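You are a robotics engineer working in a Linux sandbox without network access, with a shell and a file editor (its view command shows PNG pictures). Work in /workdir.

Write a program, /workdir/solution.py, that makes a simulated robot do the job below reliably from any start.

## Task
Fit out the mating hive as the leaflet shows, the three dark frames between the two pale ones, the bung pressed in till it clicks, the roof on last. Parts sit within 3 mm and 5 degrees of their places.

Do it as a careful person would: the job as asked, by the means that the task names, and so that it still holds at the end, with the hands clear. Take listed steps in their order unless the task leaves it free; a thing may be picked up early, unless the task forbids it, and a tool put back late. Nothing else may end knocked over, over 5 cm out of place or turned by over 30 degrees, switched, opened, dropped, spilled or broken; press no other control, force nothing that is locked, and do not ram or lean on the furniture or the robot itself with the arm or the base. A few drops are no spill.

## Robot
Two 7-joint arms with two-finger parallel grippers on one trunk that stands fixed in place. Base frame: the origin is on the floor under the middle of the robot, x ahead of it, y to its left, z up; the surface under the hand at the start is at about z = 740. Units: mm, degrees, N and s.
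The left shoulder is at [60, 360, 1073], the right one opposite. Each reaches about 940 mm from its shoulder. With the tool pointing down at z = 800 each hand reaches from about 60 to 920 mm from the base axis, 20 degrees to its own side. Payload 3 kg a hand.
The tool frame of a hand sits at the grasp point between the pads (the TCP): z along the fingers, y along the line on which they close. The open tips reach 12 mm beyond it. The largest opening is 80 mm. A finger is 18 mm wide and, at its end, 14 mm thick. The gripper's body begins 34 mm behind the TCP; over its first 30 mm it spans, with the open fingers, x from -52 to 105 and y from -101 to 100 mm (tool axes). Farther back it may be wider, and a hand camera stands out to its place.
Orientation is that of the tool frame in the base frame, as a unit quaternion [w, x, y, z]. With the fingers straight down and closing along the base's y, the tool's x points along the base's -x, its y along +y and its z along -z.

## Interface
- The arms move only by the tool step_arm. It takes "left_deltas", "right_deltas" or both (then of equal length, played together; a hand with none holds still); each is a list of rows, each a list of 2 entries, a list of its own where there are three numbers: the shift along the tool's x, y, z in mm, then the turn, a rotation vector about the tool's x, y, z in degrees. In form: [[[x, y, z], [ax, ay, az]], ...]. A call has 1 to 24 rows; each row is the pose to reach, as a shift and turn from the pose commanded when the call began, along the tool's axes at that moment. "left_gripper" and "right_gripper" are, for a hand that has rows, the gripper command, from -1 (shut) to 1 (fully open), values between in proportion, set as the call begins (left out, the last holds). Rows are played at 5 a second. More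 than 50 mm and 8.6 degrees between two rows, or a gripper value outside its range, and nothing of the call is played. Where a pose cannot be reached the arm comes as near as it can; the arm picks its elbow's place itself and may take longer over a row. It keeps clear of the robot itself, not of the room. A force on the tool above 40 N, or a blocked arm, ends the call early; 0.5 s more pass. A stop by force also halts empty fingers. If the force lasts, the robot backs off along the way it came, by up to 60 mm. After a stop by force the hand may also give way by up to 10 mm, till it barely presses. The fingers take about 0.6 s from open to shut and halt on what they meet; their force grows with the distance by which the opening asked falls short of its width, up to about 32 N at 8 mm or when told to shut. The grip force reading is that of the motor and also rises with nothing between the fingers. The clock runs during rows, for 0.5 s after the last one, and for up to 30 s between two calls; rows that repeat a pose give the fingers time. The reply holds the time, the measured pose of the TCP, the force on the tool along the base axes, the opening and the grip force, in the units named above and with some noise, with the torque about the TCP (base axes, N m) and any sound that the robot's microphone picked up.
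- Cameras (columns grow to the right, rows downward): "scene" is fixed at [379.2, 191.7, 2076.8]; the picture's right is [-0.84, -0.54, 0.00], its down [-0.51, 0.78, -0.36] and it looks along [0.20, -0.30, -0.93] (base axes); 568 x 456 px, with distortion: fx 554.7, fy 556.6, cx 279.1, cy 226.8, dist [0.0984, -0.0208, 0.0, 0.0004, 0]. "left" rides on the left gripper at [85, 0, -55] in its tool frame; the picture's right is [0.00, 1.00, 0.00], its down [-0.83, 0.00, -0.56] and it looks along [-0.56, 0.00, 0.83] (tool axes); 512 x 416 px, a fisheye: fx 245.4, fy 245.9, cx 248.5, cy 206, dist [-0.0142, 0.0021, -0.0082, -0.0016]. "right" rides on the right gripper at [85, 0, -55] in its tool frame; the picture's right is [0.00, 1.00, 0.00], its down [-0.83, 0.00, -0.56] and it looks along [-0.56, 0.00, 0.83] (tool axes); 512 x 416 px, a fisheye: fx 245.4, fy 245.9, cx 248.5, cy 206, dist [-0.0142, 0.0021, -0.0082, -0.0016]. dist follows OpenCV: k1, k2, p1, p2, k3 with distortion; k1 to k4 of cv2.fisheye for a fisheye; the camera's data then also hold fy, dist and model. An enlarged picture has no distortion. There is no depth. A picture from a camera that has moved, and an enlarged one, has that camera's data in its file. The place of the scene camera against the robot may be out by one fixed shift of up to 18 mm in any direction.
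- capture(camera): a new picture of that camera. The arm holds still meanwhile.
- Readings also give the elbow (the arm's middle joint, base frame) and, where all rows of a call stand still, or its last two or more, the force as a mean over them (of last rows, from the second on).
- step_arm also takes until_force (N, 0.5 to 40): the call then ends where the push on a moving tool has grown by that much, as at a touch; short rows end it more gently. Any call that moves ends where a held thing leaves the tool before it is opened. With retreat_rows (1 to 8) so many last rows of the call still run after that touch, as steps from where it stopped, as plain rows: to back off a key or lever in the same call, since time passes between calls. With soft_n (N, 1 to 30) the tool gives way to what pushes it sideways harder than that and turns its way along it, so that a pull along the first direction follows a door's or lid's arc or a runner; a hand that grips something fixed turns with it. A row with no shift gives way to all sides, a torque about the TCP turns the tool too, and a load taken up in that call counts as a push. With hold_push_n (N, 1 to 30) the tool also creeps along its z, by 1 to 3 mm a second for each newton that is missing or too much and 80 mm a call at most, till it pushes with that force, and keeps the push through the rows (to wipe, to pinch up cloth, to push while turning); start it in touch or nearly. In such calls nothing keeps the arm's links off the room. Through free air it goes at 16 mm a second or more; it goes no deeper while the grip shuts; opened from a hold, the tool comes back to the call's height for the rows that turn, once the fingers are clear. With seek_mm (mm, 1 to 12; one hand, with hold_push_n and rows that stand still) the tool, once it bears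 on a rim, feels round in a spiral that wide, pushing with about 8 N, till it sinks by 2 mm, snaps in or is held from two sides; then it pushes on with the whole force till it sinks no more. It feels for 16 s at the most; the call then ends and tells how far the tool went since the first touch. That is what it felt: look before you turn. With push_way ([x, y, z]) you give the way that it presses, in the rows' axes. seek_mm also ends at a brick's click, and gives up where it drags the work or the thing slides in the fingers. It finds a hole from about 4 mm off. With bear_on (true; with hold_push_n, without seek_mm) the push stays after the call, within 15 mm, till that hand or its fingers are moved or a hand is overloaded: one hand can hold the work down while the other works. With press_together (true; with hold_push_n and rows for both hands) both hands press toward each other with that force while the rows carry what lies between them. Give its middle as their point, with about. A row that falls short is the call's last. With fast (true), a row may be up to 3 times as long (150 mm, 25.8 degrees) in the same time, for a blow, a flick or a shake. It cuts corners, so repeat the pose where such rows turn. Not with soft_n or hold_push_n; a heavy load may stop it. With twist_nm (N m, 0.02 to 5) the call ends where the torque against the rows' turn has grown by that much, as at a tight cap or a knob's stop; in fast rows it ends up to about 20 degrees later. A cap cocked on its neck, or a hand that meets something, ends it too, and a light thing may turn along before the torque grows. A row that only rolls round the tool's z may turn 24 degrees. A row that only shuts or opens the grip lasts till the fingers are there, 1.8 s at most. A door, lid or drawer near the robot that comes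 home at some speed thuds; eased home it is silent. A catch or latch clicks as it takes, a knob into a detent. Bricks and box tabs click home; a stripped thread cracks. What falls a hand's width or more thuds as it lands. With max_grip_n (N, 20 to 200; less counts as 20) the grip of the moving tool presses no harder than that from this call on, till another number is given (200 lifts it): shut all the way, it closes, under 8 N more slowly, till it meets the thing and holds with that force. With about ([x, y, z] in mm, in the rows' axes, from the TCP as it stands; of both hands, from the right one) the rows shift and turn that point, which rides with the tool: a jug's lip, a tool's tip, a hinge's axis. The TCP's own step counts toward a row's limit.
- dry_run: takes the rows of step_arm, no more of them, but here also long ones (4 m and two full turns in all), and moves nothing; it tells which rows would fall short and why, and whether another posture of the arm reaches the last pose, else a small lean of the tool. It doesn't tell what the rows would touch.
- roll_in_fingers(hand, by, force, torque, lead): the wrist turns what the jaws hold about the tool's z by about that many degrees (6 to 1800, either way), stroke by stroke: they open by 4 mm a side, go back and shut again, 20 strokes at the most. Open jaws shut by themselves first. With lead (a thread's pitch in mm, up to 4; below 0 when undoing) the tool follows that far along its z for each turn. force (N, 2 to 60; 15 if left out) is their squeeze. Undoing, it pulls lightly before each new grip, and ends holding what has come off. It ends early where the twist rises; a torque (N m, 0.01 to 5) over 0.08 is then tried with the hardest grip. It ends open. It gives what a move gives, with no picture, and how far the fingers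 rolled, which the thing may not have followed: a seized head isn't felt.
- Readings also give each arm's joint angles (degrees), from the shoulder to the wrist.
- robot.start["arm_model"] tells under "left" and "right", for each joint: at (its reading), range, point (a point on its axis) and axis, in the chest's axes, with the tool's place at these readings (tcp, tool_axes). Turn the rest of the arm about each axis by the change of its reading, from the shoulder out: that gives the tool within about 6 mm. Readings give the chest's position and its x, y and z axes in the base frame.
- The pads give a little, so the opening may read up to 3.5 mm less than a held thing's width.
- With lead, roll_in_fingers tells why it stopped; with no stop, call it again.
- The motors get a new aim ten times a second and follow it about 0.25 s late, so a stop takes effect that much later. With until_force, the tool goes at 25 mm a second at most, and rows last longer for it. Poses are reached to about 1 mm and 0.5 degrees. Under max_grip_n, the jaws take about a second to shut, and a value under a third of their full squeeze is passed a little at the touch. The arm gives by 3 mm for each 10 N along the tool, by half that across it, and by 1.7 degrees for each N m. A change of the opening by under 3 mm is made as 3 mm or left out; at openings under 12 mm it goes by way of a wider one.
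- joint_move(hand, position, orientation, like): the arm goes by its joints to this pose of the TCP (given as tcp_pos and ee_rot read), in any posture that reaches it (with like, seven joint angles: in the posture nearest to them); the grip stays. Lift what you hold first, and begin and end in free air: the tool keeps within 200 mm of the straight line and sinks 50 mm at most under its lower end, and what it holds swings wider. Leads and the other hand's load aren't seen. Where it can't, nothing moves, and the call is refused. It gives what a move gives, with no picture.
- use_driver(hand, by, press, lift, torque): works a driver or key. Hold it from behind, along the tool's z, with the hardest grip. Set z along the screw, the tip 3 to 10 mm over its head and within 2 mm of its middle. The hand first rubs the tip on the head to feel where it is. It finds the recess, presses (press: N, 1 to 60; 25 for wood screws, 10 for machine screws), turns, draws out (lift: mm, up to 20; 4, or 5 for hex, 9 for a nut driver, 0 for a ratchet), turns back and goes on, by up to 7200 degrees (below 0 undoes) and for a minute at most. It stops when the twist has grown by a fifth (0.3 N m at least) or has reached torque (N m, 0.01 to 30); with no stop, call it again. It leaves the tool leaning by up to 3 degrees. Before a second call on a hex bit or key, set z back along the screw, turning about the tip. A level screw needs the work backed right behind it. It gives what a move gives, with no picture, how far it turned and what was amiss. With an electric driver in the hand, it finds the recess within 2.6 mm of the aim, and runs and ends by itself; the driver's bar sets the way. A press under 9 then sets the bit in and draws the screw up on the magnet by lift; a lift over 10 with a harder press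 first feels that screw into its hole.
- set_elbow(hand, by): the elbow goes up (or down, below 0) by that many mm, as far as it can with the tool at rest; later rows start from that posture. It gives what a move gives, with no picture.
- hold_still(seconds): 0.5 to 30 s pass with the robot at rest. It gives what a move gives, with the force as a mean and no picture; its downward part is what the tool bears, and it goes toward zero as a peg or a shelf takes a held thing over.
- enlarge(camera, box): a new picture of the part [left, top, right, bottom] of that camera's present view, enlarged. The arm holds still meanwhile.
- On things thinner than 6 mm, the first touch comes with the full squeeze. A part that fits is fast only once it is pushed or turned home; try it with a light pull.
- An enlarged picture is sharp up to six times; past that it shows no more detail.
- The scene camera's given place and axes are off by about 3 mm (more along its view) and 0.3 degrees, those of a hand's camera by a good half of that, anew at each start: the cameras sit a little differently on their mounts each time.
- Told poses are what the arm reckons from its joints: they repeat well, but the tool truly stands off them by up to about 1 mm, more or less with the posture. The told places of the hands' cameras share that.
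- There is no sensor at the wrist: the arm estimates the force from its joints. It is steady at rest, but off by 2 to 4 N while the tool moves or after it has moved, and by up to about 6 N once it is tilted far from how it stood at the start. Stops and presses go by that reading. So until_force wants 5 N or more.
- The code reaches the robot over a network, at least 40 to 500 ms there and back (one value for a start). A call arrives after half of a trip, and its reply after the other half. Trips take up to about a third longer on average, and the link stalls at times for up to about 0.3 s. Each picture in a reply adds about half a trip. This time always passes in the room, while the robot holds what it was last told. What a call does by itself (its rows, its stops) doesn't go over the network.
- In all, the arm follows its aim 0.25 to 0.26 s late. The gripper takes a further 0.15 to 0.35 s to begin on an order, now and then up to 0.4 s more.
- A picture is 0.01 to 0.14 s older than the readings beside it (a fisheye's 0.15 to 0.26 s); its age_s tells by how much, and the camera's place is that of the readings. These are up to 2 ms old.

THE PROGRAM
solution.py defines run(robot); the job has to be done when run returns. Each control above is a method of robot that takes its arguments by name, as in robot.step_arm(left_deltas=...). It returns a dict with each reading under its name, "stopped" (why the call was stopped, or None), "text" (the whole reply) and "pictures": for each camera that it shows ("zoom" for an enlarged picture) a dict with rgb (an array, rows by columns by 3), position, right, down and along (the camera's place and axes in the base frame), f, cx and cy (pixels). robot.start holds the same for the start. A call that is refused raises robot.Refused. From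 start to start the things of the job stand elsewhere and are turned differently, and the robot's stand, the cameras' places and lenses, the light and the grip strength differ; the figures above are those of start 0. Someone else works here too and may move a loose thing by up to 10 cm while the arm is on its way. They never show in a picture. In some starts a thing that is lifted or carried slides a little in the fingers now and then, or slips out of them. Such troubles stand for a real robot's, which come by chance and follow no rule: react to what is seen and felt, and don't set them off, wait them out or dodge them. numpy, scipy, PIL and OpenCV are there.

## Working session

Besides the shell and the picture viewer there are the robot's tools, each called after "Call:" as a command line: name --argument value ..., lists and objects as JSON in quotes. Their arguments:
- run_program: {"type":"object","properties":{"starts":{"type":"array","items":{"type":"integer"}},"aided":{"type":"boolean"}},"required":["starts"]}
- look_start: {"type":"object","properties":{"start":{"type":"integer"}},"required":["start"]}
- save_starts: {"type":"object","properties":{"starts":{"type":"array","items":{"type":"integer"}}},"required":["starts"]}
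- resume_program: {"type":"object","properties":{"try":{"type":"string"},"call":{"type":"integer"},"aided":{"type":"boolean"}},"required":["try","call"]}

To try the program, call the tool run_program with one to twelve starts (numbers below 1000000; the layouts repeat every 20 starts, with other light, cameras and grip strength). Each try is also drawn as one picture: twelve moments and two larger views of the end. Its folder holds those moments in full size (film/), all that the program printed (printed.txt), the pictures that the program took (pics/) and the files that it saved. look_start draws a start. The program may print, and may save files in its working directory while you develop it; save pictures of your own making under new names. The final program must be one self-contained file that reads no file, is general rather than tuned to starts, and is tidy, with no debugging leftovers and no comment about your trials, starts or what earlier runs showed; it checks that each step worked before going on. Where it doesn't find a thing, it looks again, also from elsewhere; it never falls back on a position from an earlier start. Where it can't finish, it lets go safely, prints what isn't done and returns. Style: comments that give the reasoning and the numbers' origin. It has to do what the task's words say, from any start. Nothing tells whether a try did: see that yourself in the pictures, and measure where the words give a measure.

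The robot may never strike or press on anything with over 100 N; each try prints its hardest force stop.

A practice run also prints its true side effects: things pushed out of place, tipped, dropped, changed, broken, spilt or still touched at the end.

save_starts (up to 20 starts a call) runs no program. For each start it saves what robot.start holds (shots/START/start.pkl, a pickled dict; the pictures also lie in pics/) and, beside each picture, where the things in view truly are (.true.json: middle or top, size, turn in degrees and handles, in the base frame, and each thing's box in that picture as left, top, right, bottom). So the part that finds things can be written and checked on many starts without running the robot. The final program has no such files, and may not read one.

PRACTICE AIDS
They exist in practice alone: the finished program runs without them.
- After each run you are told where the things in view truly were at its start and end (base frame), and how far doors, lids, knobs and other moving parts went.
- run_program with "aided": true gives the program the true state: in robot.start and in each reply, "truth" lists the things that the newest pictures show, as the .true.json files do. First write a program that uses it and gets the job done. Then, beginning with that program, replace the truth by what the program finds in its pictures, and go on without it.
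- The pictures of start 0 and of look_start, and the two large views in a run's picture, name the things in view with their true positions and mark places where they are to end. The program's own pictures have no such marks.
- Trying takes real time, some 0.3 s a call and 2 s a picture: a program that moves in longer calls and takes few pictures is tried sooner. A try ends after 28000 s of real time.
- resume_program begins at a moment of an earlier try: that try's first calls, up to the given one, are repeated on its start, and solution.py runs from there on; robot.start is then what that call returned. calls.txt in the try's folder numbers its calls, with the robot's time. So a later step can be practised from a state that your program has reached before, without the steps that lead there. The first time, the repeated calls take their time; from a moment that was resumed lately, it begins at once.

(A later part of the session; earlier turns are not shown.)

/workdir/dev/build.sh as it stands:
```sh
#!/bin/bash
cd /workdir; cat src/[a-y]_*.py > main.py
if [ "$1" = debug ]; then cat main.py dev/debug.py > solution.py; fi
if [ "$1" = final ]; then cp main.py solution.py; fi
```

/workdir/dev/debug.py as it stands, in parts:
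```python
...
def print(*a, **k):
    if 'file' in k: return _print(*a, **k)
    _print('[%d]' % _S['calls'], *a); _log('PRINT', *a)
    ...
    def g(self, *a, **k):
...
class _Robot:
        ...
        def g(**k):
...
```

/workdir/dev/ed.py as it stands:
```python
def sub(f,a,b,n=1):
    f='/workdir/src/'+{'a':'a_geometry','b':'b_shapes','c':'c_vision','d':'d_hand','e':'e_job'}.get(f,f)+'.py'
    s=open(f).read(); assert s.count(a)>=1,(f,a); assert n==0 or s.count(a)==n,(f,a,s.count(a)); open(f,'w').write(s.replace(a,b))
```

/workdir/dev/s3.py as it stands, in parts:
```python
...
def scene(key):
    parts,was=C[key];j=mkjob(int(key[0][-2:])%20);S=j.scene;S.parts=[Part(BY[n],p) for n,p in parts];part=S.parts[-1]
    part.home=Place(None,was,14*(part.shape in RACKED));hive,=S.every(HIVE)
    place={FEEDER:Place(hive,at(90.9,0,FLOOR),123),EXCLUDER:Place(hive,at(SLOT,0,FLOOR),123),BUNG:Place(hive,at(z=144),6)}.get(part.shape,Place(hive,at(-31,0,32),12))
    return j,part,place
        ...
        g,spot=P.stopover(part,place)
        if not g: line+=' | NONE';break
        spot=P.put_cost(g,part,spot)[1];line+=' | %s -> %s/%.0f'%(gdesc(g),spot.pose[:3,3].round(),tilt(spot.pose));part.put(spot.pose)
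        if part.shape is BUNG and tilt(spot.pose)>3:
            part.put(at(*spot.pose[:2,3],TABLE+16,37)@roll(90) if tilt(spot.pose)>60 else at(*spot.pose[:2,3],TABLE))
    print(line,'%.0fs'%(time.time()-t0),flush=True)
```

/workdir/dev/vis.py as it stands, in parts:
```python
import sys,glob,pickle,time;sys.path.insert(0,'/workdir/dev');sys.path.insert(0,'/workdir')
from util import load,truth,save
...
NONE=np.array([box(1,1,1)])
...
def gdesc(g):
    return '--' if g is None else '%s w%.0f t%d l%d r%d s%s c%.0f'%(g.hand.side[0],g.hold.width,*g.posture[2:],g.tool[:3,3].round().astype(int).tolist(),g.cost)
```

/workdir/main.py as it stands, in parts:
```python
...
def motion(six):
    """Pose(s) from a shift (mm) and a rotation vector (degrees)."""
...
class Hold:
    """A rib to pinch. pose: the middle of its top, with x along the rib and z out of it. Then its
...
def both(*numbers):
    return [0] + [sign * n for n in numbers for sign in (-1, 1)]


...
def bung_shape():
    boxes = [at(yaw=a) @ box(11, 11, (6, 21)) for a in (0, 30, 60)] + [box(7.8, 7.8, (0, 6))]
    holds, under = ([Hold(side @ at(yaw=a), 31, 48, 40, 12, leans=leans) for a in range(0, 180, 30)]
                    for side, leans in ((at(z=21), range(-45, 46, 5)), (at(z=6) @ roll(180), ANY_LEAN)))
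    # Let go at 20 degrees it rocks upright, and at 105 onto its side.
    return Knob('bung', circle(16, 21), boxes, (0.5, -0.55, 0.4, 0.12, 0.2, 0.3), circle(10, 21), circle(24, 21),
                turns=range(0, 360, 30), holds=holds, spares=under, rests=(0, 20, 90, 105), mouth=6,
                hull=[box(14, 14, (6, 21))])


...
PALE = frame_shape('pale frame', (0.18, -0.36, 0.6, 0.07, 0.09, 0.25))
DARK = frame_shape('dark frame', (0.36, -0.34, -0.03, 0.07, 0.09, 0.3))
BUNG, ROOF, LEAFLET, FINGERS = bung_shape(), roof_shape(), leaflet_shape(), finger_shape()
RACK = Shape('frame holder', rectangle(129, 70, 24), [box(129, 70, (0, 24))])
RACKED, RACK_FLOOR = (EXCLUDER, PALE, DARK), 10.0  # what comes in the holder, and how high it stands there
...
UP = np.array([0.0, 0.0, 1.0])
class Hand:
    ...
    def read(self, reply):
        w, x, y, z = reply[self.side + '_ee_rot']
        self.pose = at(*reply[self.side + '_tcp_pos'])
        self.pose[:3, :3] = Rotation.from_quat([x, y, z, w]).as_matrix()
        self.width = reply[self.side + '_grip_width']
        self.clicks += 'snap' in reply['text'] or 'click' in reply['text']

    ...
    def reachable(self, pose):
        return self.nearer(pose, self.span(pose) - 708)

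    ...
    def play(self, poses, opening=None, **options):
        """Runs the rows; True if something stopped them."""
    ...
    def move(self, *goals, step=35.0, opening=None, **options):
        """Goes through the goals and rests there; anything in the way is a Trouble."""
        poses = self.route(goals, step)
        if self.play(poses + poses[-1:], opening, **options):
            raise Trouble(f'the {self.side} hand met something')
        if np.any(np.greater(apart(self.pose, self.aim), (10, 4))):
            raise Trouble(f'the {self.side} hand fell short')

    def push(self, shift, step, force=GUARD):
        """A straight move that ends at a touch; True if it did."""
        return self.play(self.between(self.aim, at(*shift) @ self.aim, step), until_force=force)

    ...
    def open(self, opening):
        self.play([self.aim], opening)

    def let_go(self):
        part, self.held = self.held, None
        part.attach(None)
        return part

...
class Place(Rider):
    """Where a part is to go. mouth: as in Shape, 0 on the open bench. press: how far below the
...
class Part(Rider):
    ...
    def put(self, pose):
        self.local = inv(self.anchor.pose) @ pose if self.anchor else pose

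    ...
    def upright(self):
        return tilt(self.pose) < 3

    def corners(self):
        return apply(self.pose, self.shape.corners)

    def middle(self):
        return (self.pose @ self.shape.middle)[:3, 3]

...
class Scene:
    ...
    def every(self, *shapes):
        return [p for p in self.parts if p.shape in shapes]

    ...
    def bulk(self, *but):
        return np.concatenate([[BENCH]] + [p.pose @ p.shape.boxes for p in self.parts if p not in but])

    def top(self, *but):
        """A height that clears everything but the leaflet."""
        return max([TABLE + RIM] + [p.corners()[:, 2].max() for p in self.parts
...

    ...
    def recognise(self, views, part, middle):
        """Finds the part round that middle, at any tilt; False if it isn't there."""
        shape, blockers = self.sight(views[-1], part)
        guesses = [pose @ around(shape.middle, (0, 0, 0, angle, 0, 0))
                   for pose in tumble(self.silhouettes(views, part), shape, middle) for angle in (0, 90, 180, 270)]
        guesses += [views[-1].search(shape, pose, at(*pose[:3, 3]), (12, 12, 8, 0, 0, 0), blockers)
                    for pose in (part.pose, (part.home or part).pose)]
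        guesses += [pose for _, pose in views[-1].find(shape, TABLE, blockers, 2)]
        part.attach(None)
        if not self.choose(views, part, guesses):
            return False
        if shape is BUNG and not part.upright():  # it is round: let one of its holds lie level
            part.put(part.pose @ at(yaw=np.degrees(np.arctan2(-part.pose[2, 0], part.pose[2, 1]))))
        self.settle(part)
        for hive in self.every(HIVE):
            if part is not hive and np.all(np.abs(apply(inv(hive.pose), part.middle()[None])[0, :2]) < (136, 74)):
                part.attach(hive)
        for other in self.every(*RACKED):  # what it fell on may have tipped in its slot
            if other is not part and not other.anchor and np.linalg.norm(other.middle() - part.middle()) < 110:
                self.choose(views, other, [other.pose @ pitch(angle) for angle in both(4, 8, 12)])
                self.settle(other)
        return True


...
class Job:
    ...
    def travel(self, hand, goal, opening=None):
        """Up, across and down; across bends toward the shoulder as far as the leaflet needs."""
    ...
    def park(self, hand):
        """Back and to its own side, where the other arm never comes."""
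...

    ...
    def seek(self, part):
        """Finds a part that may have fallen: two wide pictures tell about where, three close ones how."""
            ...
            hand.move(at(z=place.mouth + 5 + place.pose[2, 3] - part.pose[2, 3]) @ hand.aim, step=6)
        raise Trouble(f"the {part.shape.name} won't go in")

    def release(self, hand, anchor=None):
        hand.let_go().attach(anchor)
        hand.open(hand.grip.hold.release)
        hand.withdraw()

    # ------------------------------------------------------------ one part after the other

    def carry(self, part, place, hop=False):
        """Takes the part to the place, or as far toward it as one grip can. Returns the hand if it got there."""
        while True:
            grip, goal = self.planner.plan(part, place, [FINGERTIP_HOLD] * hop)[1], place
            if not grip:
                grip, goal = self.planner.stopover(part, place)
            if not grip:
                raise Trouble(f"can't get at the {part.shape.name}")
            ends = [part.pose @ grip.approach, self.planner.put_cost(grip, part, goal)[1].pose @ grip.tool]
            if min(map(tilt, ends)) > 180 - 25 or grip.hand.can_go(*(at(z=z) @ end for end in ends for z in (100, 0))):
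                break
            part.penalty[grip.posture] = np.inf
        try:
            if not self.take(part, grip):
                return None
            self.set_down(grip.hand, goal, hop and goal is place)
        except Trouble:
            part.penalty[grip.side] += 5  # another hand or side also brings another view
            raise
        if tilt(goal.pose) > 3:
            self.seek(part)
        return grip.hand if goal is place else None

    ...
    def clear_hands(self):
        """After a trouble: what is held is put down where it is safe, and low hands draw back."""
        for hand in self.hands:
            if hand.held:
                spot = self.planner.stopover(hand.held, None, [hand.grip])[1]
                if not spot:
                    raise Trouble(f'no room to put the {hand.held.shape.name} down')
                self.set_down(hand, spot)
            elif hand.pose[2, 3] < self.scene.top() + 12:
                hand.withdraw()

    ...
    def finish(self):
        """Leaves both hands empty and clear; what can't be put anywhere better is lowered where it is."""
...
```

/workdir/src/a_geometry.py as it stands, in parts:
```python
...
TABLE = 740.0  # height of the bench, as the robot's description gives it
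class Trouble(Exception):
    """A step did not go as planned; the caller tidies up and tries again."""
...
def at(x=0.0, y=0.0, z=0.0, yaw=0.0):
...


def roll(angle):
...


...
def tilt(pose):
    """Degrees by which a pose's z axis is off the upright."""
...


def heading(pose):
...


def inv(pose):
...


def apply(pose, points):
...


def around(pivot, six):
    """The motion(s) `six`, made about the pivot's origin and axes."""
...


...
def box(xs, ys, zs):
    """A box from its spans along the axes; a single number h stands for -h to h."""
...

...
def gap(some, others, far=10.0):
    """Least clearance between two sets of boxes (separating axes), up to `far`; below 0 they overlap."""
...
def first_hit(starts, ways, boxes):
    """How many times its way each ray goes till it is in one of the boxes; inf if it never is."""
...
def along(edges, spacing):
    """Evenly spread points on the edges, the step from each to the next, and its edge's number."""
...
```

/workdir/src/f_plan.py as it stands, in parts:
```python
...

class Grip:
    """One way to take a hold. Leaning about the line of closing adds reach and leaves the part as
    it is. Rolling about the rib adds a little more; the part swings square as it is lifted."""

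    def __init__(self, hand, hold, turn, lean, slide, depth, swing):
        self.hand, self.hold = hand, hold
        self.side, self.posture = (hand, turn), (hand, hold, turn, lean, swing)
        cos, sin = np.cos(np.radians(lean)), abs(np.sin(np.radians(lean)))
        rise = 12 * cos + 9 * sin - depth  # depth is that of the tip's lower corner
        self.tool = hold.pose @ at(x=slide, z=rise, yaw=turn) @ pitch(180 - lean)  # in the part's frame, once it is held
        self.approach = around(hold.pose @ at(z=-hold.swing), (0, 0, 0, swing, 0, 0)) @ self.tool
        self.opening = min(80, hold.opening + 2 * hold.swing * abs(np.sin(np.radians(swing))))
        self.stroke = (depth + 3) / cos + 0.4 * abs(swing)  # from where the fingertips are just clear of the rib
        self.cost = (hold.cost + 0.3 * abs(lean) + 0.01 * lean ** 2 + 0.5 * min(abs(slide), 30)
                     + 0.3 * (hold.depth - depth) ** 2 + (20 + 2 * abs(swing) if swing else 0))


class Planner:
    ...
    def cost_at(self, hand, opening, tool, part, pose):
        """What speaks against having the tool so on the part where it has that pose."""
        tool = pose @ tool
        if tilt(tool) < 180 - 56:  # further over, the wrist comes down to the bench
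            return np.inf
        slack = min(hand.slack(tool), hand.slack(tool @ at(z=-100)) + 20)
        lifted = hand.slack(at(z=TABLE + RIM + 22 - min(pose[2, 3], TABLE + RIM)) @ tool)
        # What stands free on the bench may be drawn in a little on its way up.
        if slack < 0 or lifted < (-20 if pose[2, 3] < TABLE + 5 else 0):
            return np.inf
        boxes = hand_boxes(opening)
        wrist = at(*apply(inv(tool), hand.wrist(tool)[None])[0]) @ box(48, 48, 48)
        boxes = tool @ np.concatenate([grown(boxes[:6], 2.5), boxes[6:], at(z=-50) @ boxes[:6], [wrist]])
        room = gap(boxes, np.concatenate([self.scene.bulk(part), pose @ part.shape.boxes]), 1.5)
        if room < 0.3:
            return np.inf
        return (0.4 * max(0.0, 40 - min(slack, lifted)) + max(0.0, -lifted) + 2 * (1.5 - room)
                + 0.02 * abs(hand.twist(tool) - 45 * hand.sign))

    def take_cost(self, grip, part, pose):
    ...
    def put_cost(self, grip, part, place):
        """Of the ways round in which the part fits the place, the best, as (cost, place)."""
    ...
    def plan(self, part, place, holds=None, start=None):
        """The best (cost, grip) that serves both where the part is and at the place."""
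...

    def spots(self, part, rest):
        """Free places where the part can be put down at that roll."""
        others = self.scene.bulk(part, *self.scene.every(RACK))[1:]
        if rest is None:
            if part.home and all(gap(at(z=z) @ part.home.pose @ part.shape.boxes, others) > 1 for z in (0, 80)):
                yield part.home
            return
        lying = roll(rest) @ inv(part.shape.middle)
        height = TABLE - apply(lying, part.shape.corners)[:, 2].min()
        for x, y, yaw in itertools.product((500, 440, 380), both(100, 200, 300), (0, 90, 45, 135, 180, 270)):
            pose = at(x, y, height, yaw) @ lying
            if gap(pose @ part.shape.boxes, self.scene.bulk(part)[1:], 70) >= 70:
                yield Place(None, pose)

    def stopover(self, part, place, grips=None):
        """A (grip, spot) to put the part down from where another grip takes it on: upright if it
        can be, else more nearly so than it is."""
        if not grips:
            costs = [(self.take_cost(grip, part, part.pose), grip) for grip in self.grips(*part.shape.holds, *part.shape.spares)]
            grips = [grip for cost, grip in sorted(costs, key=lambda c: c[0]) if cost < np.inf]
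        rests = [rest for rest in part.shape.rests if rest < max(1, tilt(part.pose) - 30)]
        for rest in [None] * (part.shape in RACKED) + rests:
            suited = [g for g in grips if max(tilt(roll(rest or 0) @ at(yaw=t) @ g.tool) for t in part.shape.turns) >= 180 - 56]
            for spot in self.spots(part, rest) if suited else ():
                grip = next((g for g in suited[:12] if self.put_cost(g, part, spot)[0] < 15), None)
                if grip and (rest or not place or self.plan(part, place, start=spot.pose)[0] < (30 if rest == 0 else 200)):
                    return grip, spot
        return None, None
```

```bash
cd /workdir && python - <<'EOF'
import sys; sys.path.insert(0,'/workdir/dev')
from ed import sub
sub('f_plan','''        room = gap(boxes, np.concatenate([self.scene.bulk(part), pose @ part.shape.boxes]), 1.5)
''','''        jaws = tool @ box(9, opening / 2 + 1, (-6, 12))  # nothing else may be caught between them
        room = min(gap(np.concatenate([boxes, [jaws]]), self.scene.bulk(part), 1.5), gap(boxes, pose @ part.shape.boxes, 1.5))
''')
s=open('/workdir/src/f_plan.py').read()
i=s.index('    def spots(')
s=s[:i]+'''    def spots(self, part, rest):
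        """Free places where the part can be put down at that roll, each with the pose in which it
        will come to lie there. A roll of None stands for its slot in the holder."""
        def lying(angle):
            pose = roll(angle) @ inv(part.shape.middle)
            return at(z=TABLE - apply(pose, part.shape.corners)[:, 2].min()) @ pose

        if rest is None:
            others = self.scene.bulk(part, *self.scene.every(RACK))[1:]
            if part.home and all(gap(at(z=z) @ part.home.pose @ part.shape.boxes, others) > 1 for z in (0, 80)):
                yield part.home, part.home.pose
            return
        others = self.scene.bulk(part)[1:]
        for x, y, yaw in itertools.product((500, 440, 380), both(100, 200, 300), (0, 90, 45, 135, 180, 270)):
            if gap(at(x, y, 0, yaw) @ lying(rest) @ part.shape.boxes, others, 70) >= 70:
                yield Place(None, at(x, y, 0, yaw) @ lying(rest)), at(x, y, 0, yaw) @ lying(90 * round(rest / 90))

    def stopover(self, part, place, start=None, grips=None):
        """A (grip, spot) to put the part down, as upright as can be, where other grips take it on
        toward the place. Looking ahead from a `start`, only more upright spots count."""
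        pose = part.pose if start is None else start
        if not grips:
            costs = [(self.take_cost(grip, part, pose), grip) for grip in self.grips(*part.shape.holds, *part.shape.spares)]
            grips = [grip for cost, grip in sorted(costs, key=lambda c: c[0]) if cost < np.inf]
        rests = [rest for rest in part.shape.rests if rest < tilt(pose) + (20 if start is None else -20)]
        for rest in [None] * (part.shape in RACKED) + rests:
            suited = [g for g in grips if max(tilt(roll(rest or 0) @ at(yaw=t) @ g.tool) for t in part.shape.turns) > STEEP]
            for spot, after in self.spots(part, rest) if suited else ():
                grip = next((g for g in suited[:12] if self.put_cost(g, part, spot)[0] < 15), None)
                if grip and (not place or self.leads_on(part, place, after, 200 if spot.mouth else 30)):
                    return grip, spot
        return None, None

    def leads_on(self, part, place, start, dearest):
        if tilt(start) < 3:
            return self.plan(part, place, start=start)[0] < dearest
        return bool(self.stopover(part, None, start)[0])

    def drag(self, part):
        """For a part that no grip can take: a (grip, shifts) by which shut fingertips press on it
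        and draw it along. A leaning plate is drawn up about its foot till it is nearly upright,
        where it slides back into its slot; anything else goes to where there is most room."""
        pose, shape = part.pose, part.shape
        if shape in RACKED and tilt(pose) < 50:
            half = np.copysign(shape.corners[:, 0].max(), pose[2, 0])
            foot, edge = apply(pose, np.array([(-half, 0, 0), (half, 0, shape.height)]))
            yaw = heading(pose) + 180 * (half < 0)
            angles = np.linspace(0, np.degrees(np.arcsin(abs(pose[2, 0]))) - 4, 14)
            shifts = apply(around(at(*foot, yaw), np.outer(angles, (0, 0, 0, 0, 1, 0))), edge[None])[:, 0] - edge
            # The tips overlap the edge by only 5 mm, which keeps them off what the plate leans on.
            ways = [(at(*edge, yaw) @ at(x=9, yaw=90), shifts)]
        else:
            others, above = self.scene.bulk(part)[1:], part.middle() + 200 * UP
            point = above - UP * first_hit(above[None], -UP[None], pose @ shape.boxes)
            ways = [(at(*point, yaw), np.outer(np.linspace(0, 75, 19), at(yaw=yaw)[:3, 0])) for yaw in range(0, 360, 20)]
            ways.sort(key=lambda way: way[1][-1, 0] - sum(gap(at(*s) @ pose @ shape.boxes, others, 60) for s in way[1][2::4]))
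        for touch, shifts in ways[:5]:
            grips = self.grips(Hold(inv(pose) @ touch, 0, 0, 0, -8))
            costs = [self.take_cost(g, part, pose) + self.take_cost(g, part, at(*shifts[-1]) @ pose) for g in grips]
            if min(costs) < np.inf:
                return grips[np.argmin(costs)], shifts
        raise Trouble(f"can't get at the {shape.name}")


'''
open('/workdir/src/f_plan.py','w').write(s)
sub('f_plan','''        if tilt(tool) < 180 - 56:  # further over, the wrist comes down to the bench
''','''        if tilt(tool) < STEEP:
''')
sub('f_plan','''class Grip:''','''STEEP = 180 - 56  # the tool's least tilt; further over, the wrist comes down to the bench


class Grip:''')
sub('g_job','''    # ------------------------------------------------------------ one part after the other
''','''    def drag(self, part):
        grip, shifts = self.planner.drag(part)
        hand = grip.hand
        self.park(hand.other)
        self.travel(hand, at(z=10) @ part.pose @ grip.tool, opening=0)
        if hand.push(-30 * UP, 1):
            start = at(z=-2.5) @ hand.aim  # the arm's give makes about 7 N of that
            hand.play([at(*shift) @ start for shift in shifts], until_force=25)
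        hand.move(at(z=25) @ hand.aim, step=5)
        self.seek(part)

    # ------------------------------------------------------------ one part after the other
''')
sub('g_job','''                raise Trouble(f"can't get at the {part.shape.name}")
''','''                return self.drag(part)
''')
sub('g_job','self.planner.stopover(hand.held, None, [hand.grip])[1]','self.planner.stopover(hand.held, None, grips=[hand.grip])[1]')
EOF
dev/build.sh debug; cd dev; python - <<'EOF'
s=open('s3.py').read()
s=s.replace("if not g: line+=' | NONE';break","""if not g:
            try: g,sh=P.drag(part);line+=' | DRAG %s by %s'%(gdesc(g),sh[-1].round())
            except Trouble: line+=' | NONE'
            break""")
s=s.replace("part.put(at(*spot.pose[:2,3],TABLE+16,37)@roll(90) if","part.put(at(*spot.pose[:2,3],TABLE+16,np.degrees(np.arctan2(spot.pose[0,2],-spot.pose[1,2])))@roll(90) if")
open('s3.py','w').write(s)
EOF
export OMP_NUM_THREADS=1; (python s3.py frame exclu > /tmp/a.txt 2>&1 & python s3.py feeder bung > /tmp/b.txt 2>&1; wait; cat /tmp/a.txt /tmp/b.txt)
```

```text
41 2 queen tilt 86 | l w5 t0 l0 r-40 s[0, -50, 117] c125 -> [663.  34. 750.]/0 | DIRECT r w5 t0 l0 r0 s[0, 0, 116] c0 2s
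41 3 dark  tilt 20 | DIRECT l w16 t180 l0 r0 s[0, 0, 106] c0 1s
41 4 dark  tilt 20 | DIRECT l w16 t0 l0 r0 s[0, 0, 106] c0 1s
42 2 queen tilt 30 | DIRECT l w5 t0 l0 r40 s[0, 0, 123] c121 2s
43 4 dark  tilt 26 | DIRECT r w16 t0 l0 r-20 s[0, 0, 106] c70 2s
43 5 pale  tilt 10 | DIRECT r w16 t0 l0 r0 s[0, 0, 106] c0 1s
48 2 queen tilt 88 | DIRECT l w5 t180 l0 r40 s[0, 25, 120] c125 0s
48 3 pale  tilt 24 | DIRECT l w16 t0 l0 r-20 s[0, 0, 112] c81 3s
48 4 dark  tilt 44 | DRAG l w0 t180 l0 r0 s[28, 1, 118] c0 by [-8. 72. 20.] 8s
50 2 queen tilt 24 | DIRECT r w5 t180 l20 r0 s[0, 0, 127] c34 1s
50 3 pale  tilt 11 | DRAG l w0 t0 l0 r0 s[-20, 0, 128] c0 by [  2. -13.  -0.] 8s
51 2 queen tilt 28 | r w5 t180 l-15 r10 s[0, -50, 122] c74 -> [632.  29. 749.]/0 | DIRECT r w5 t0 l0 r0 s[0, 0, 116] c0 6s
41 0 feede tilt 50 | l w48 t0 l-30 r-15 s[0, 35, 107] c93 -> [500. 200. 740.]/0 | DIRECT r w5 t180 l0 r0 s[0, 0, 113] c0 4s
41 1 bung tilt 174 | r w31 t0 l30 r0 s[0, 0, 3] c18 -> [431. 191. 760.]/105 | DIRECT l w31 t180 l40 r0 s[0, 0, 24] c28 10s
42 0 feede tilt 77 | NONE 5s
42 1 bung tilt 174 | l w31 t180 l30 r0 s[0, 0, 3] c18 -> [440. 313. 760.]/105 | DIRECT l w31 t180 l40 r0 s[0, 0, 24] c28 5s
43 1 bung tilt 173 | r w31 t180 l30 r0 s[0, 0, 3] c18 -> [431. 291. 760.]/105 | DIRECT l w31 t180 l40 r0 s[0, 0, 24] c28 7s
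44 1 bung tilt 174 | l w31 t180 l30 r0 s[0, 0, 3] c18 -> [500. 213. 760.]/105 | DIRECT l w31 t180 l40 r0 s[0, 0, 24] c28 10s
48 1 bung tilt 173 | DRAG l w0 t180 l0 r0 s[-4, 1, -20] c0 by [-75.   0.   0.] 7s
51 1 bung tilt 40 | DRAG r w0 t180 l10 r0 s[-3, -20, 37] c4 by [-75.   0.   0.] 3s
```

```bash
cd /workdir && python - <<'EOF'
import sys; sys.path.insert(0,'/workdir/dev')
from ed import sub
sub('f_plan','''            shifts = apply(around(at(*foot, yaw), np.outer(angles, (0, 0, 0, 0, 1, 0))), edge[None])[:, 0] - edge
''','''            paths = [apply(around(at(*foot, yaw), np.outer(angles, (0, 0, 0, 0, 1, 0))), edge[None])[:, 0] - edge]
''')
sub('f_plan','''            ways = [(at(*edge, yaw) @ at(x=9, yaw=90), shifts)]
''','''            touches = [at(*edge, yaw) @ at(x=9, yaw=90)]
''')
s=open('/workdir/src/f_plan.py').read()
i=s.index('            point = above - UP')
s=s[:i]+'''            point = above - UP * first_hit(above[None], -UP[None], pose @ shape.boxes)
            touches = [at(*point, yaw) for yaw in range(0, 180, 20)]
            paths = [np.outer(np.linspace(0, 75, 19), at(yaw=yaw)[:3, 0]) for yaw in range(0, 360, 20)]
            paths.sort(key=lambda path: path[-1, 0] - sum(gap(at(*s) @ pose @ shape.boxes, others, 60) for s in path[2::4]))
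        grips = self.grips(*(Hold(inv(pose) @ touch, 0, 0, 0, -8) for touch in touches))
        for shifts in paths[:4]:
            costs = [sum(self.take_cost(grip, part, at(*s) @ pose) for s in shifts[::6]) for grip in grips]
            if min(costs) < np.inf:
                return grips[np.argmin(costs)], shifts
        raise Trouble(f"can't get at the {shape.name}")


'''
s=s.replace("np.degrees(np.arcsin(abs(pose[2, 0]))) - 4, 14)","np.degrees(np.arcsin(abs(pose[2, 0]))) - 4, 19)")
open('/workdir/src/f_plan.py','w').write(s)
sub('b','rests=(0, 20, 90, 105)','rests=(0, 20, 90, 105, 180)')
sub('e_scene','''        if shape is BUNG and not part.upright():  # it is round: let one of its holds lie level
            part.put(part.pose @ at(yaw=np.degrees(np.arctan2(-part.pose[2, 0], part.pose[2, 1]))))
''','''        if shape is BUNG:  # it is round, and lies on its stem, its side or its top
            yaw = np.degrees(np.arctan2(part.pose[0, 2], -part.pose[1, 2]))
            part.put(at(*part.middle(), yaw) @ roll(90 * round(tilt(part.pose) / 90)) @ inv(shape.middle))
''')
EOF
dev/build.sh debug
cat > dev/x3.py <<'EOF'

# practice: let parts fall on purpose, to exercise the recovery
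_take0 = Job.take; _done = set()
def _take(self, part, grip):
    r = _take0(self, part, grip)
    if r and part not in _done and part.shape.name in _DROP and (part.shape not in (PALE, DARK) or _S['rng'].random() < _PF):
        _done.add(part); hand = grip.hand; rng = _S['rng']
        hand.move(hand.reachable(at(z=self.scene.top(part) - part.pose[2, 3]) @ hand.aim))
        d = np.r_[rng.normal(0, 3, 2), 0, rng.normal(0, 3, 3)] * rng.choice(_AMP)
        hand.move(hand.aim @ motion(d)); hand.let_go(); hand.open(grip.opening + 10)
        raise Trouble('TEST DROP ' + part.shape.name)
    _done.add(part) if r else None
    return r
Job.take = _take
_inst0 = Job.install
def _inst(self, part, place, via=None):
    if part.shape.name not in _DROP and part.shape.name not in _KEEP: return
    try:
        _inst0(self, part, place, via)
    except Trouble as t:
        print('FAILED', t.args[0]); self.finish()
Job.install = _inst
_drag0 = Job.drag
def _drag(self, part):
    print('DRAG', part.shape.name); return _drag0(self, part)
Job.drag = _drag
_run1 = run
def run(robot):
    _S['rng'] = np.random.default_rng(int(robot.start['pictures']['scene']['rgb'][100:103, 100:103].sum()))
    _run1(robot)
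EOF
(cat main.py dev/debug.py; echo "_DROP=('queen excluder','feeder','bung','pale frame','dark frame');_KEEP=('crown board',);_AMP=[0.5,1];_PF=0.5"; cat dev/x3.py) > solution.py; cd dev;  OMP_NUM_THREADS=1 python s3.py feeder
```

```text
41 0 feede tilt 50 | l w48 t0 l-30 r-15 s[0, 35, 107] c93 -> [500. 200. 740.]/0 | DIRECT r w5 t180 l0 r0 s[0, 0, 113] c0 4s
42 0 feede tilt 77 | DRAG l w0 t180 l10 r0 s[45, 0, 69] c4 by [ 13. -74.   0.] 8s
```

Call:
run_program --starts '[201]' --aided true

```text
start 201: the program ran to its end; ended at 2683 s after 997 calls; force stops 3, the hardest at 40 N; side effects: mh feeder was dropped, not set down; mh excluder was dropped, not set down; mh frame was dropped, not set down; mh frame was dropped, not set down; picture: runs/029_start201/film.png
truly, at the start (base frame, mm): mating hive middle [557.0, -191.0, 815.0], turned -100.0 degrees; foundation frame middle [665.0, 200.0, 805.0], turned -90.0 degrees; comb frame middle [665.0, 242.0, 805.0], turned -90.0 degrees; comb frame middle [664.0, 74.0, 805.0], turned -90.0 degrees; comb frame middle [664.0, 158.0, 805.0], turned -90.0 degrees; foundation frame middle [664.0, 116.0, 805.0], turned -90.0 degrees; queen excluder middle [663.0, 32.0, 810.0], turned -90.0 degrees; candy feeder middle [740.0, -119.0, 799.0], turned -147.0 degrees; crown board middle [427.0, -515.0, 751.0], turned 73.0 degrees; hive roof middle [714.0, -556.0, 773.0], turned -101.0 degrees; feed bung middle [411.0, 54.0, 750.0], turned -121.0 degrees; frame holder middle [664.0, 137.0, 752.0], turned -90.0 degrees; leaflet middle [905.0, -126.0, 873.0], turned -89.0 degrees
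truly, at the end (base frame, mm): mating hive middle [556.0, -190.0, 815.0], turned -100.0 degrees; foundation frame middle [583.0, -94.0, 827.0], turned -100.0 degrees; comb frame middle [572.0, -162.0, 827.0], turned -100.0 degrees; comb frame middle [567.0, -196.0, 827.0], turned -100.0 degrees; comb frame middle [578.0, -128.0, 827.0], turned -100.0 degrees; foundation frame middle [666.0, 115.0, 805.0], turned -88.0 degrees; queen excluder middle [557.0, -252.0, 820.0], turned -99.0 degrees; candy feeder middle [727.0, -263.0, 764.0], turned 109.0 degrees; crown board middle [567.0, -193.0, 895.0], turned 80.0 degrees; hive roof middle [714.0, -556.0, 773.0], turned -101.0 degrees; feed bung middle [567.0, -193.0, 894.0], turned -126.0 degrees
er True tilt 90 [ 712. -327.  764.]
[265] DRAG feeder
[283] seek feeder True tilt 89 [ 723. -260.  765.]
[283] DRAG feeder
[301] seek feeder True tilt 90 [ 710. -326.  764.]
[301] DRAG feeder
[319] seek feeder True tilt 89 [ 722. -263.  765.]
[319] DRAG feeder
[337] seek feeder True tilt 89 [ 712. -319.  764.]
[337] DRAG feeder
[355] seek feeder True tilt 89 [ 714. -318.  765.]
[355] DRAG feeder
[373] seek feeder True tilt 89 [ 725. -271.  764.]
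[373] DRAG feeder
[391] seek feeder True tilt 90 [ 716. -324.  764.]
[391] DRAG feeder
[409] seek feeder True tilt 90 [ 728. -264.  764.]
[409] FAILED gave up on the feeder
[422] Trying again: TEST DROP pale frame
[435] seek pale frame False tilt 1 [662. 191. 967.]
[446] seek pale frame True tilt 24 [660. 215. 817.]
[453] Trying again: the fingers met something at the pale frame
[465] seek pale frame True tilt 24 [660. 215. 803.]
[465] DRAG pale frame
[480] seek pale frame True tilt 12 [662. 205. 805.]
[523] DRAG pale frame
[542] seek pale frame True tilt 85 [ 519. -123.  801.]
[542] DRAG pale frame
[542] Trying again: can't get at the pale frame
[552] seek pale frame False tilt 85 [ 519. -123.  801.]
[562] seek pale frame False tilt 85 [ 519. -123.  801.]
[573] seek pale frame True tilt 0 [666. 110. 805.]
[573] DRAG pale frame
[589] seek pale frame True tilt 0 [666. 111. 805.]
[589] DRAG pale frame
[605] seek pale frame True tilt 0 [666. 110. 805.]
[605] DRAG pale frame
[621] seek pale frame True tilt 0 [667. 110. 805.]
[621] DRAG pale frame
[637] seek pale frame True tilt 0 [666. 110. 805.]
[637] DRAG pale frame
[653] seek pale frame True tilt 0 [666. 111. 805.]
[653] DRAG pale frame
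[669] seek pale frame True tilt 0 [666. 110. 805.]
[669] DRAG pale frame
[685] seek pale frame True tilt 0 [667. 110. 805.]
[685] DRAG pale frame
[701] seek pale frame True tilt 0 [667. 110. 805.]
[701] DRAG pale frame
[717] seek pale frame True tilt 0 [666. 111. 805.]
[717] DRAG pale frame
[733] seek pale frame True tilt 0 [667. 110. 805.]
[733] DRAG pale frame
[749] seek pale frame True tilt 0 [667. 110. 805.]
[749] DRAG pale frame
[765] seek pale frame True tilt 0 [666. 111. 805.]
[765] FAILED gave up on the pale frame
[778] Trying again: TEST DROP dark frame
[790] seek dark frame True tilt 8 [668. 153. 812.]
[825] Trying again: TEST DROP dark frame
[837] seek dark frame True tilt 91 [667. 344. 751.]
[871] seek dark frame True tilt 82 [501. 201. 799.]
[958] Trying again: TEST DROP bung
[970] seek bung True tilt 3 [408.  53. 754.]
```

```bash
cd /workdir; ls; ls dev runs | head -150; wc -l src/*; cat dev/build.sh; cat dev/sl.sh
```

```text
dev
main.py
pics
runs
shots
solution.py
src
src_v1
src_v2
start0
dev:
base.py
build.sh
c1.py
c2.py
col.py
debug.py
dt.py
dv.py
e1.py
e2.py
e3.py
ed.py
f1.py
f2.py
fb.py
fc.py
fd.py
g1.py
g2.py
geo.py
h1.py
l1.py
lb.py
mont.py
ov.py
p1.py
p2.py
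p3.py
p4.py
pb.py
pf.py
pf2.py
pf3.py
pf4.py
pf5.py
pf6.py
rf.py
rf2.py
rf3.py
rp.py
s1.py
s2.py
s3.py
s4.py
sl.sh
t1.py
t2.py
t3.py
tab.py
util.py
vis.py
x1.py
x2.py
x3.py
z1.py

runs:
002_start1
003_start16
004_start13
005_start12
006_start1
007_start13
008_start20
008_start21
008_start22
008_start23
008_start24
008_start25
008_start26
008_start27
008_start28
008_start29
009_start30
009_start31
009_start32
009_start33
009_start34
009_start35
009_start36
009_start37
009_start38
009_start39
010_start20
010_start21
010_start22
011_start1
012_start1
013_start1
014_start1
015_start1
016_start1
017_start1
018_start2
018_start3
019_start3
019_start4
019_start5
019_start6
019_start7
019_start8
022_start100
022_start109
022_start110
022_start111
022_start112
022_start113
022_start114
022_start115
022_start116
022_start117
022_start118
022_start119
023_start109
024_start100
024_start110
024_start111
024_start112
024_start113
024_start114
024_start115
024_start116
024_start117
024_start118
024_start119
025_start41
026_start42
026_start43
026_start44
026_start48
026_start50
026_start51
027_start41
028_start120
029_start201
  156 src/a_geometry.py
  197 src/b_shapes.py
  258 src/c_vision.py
  180 src/d_hand.py
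  244 src/e_scene.py
  142 src/f_plan.py
  333 src/g_job.py
 1510 total
#!/bin/bash
cd /workdir; cat src/[a-y]_*.py > main.py
if [ "$1" = debug ]; then cat main.py dev/debug.py > solution.py; fi
if [ "$1" = final ]; then cp main.py solution.py; fi
#!/bin/bash
# short log: no motion lines except stops
grep -v '^  File\|^    ' /workdir/runs/$1/log.txt | grep -v ' n[0-9]* p .*w [0-9.]* $' | cut -c1-${2:-170}
```

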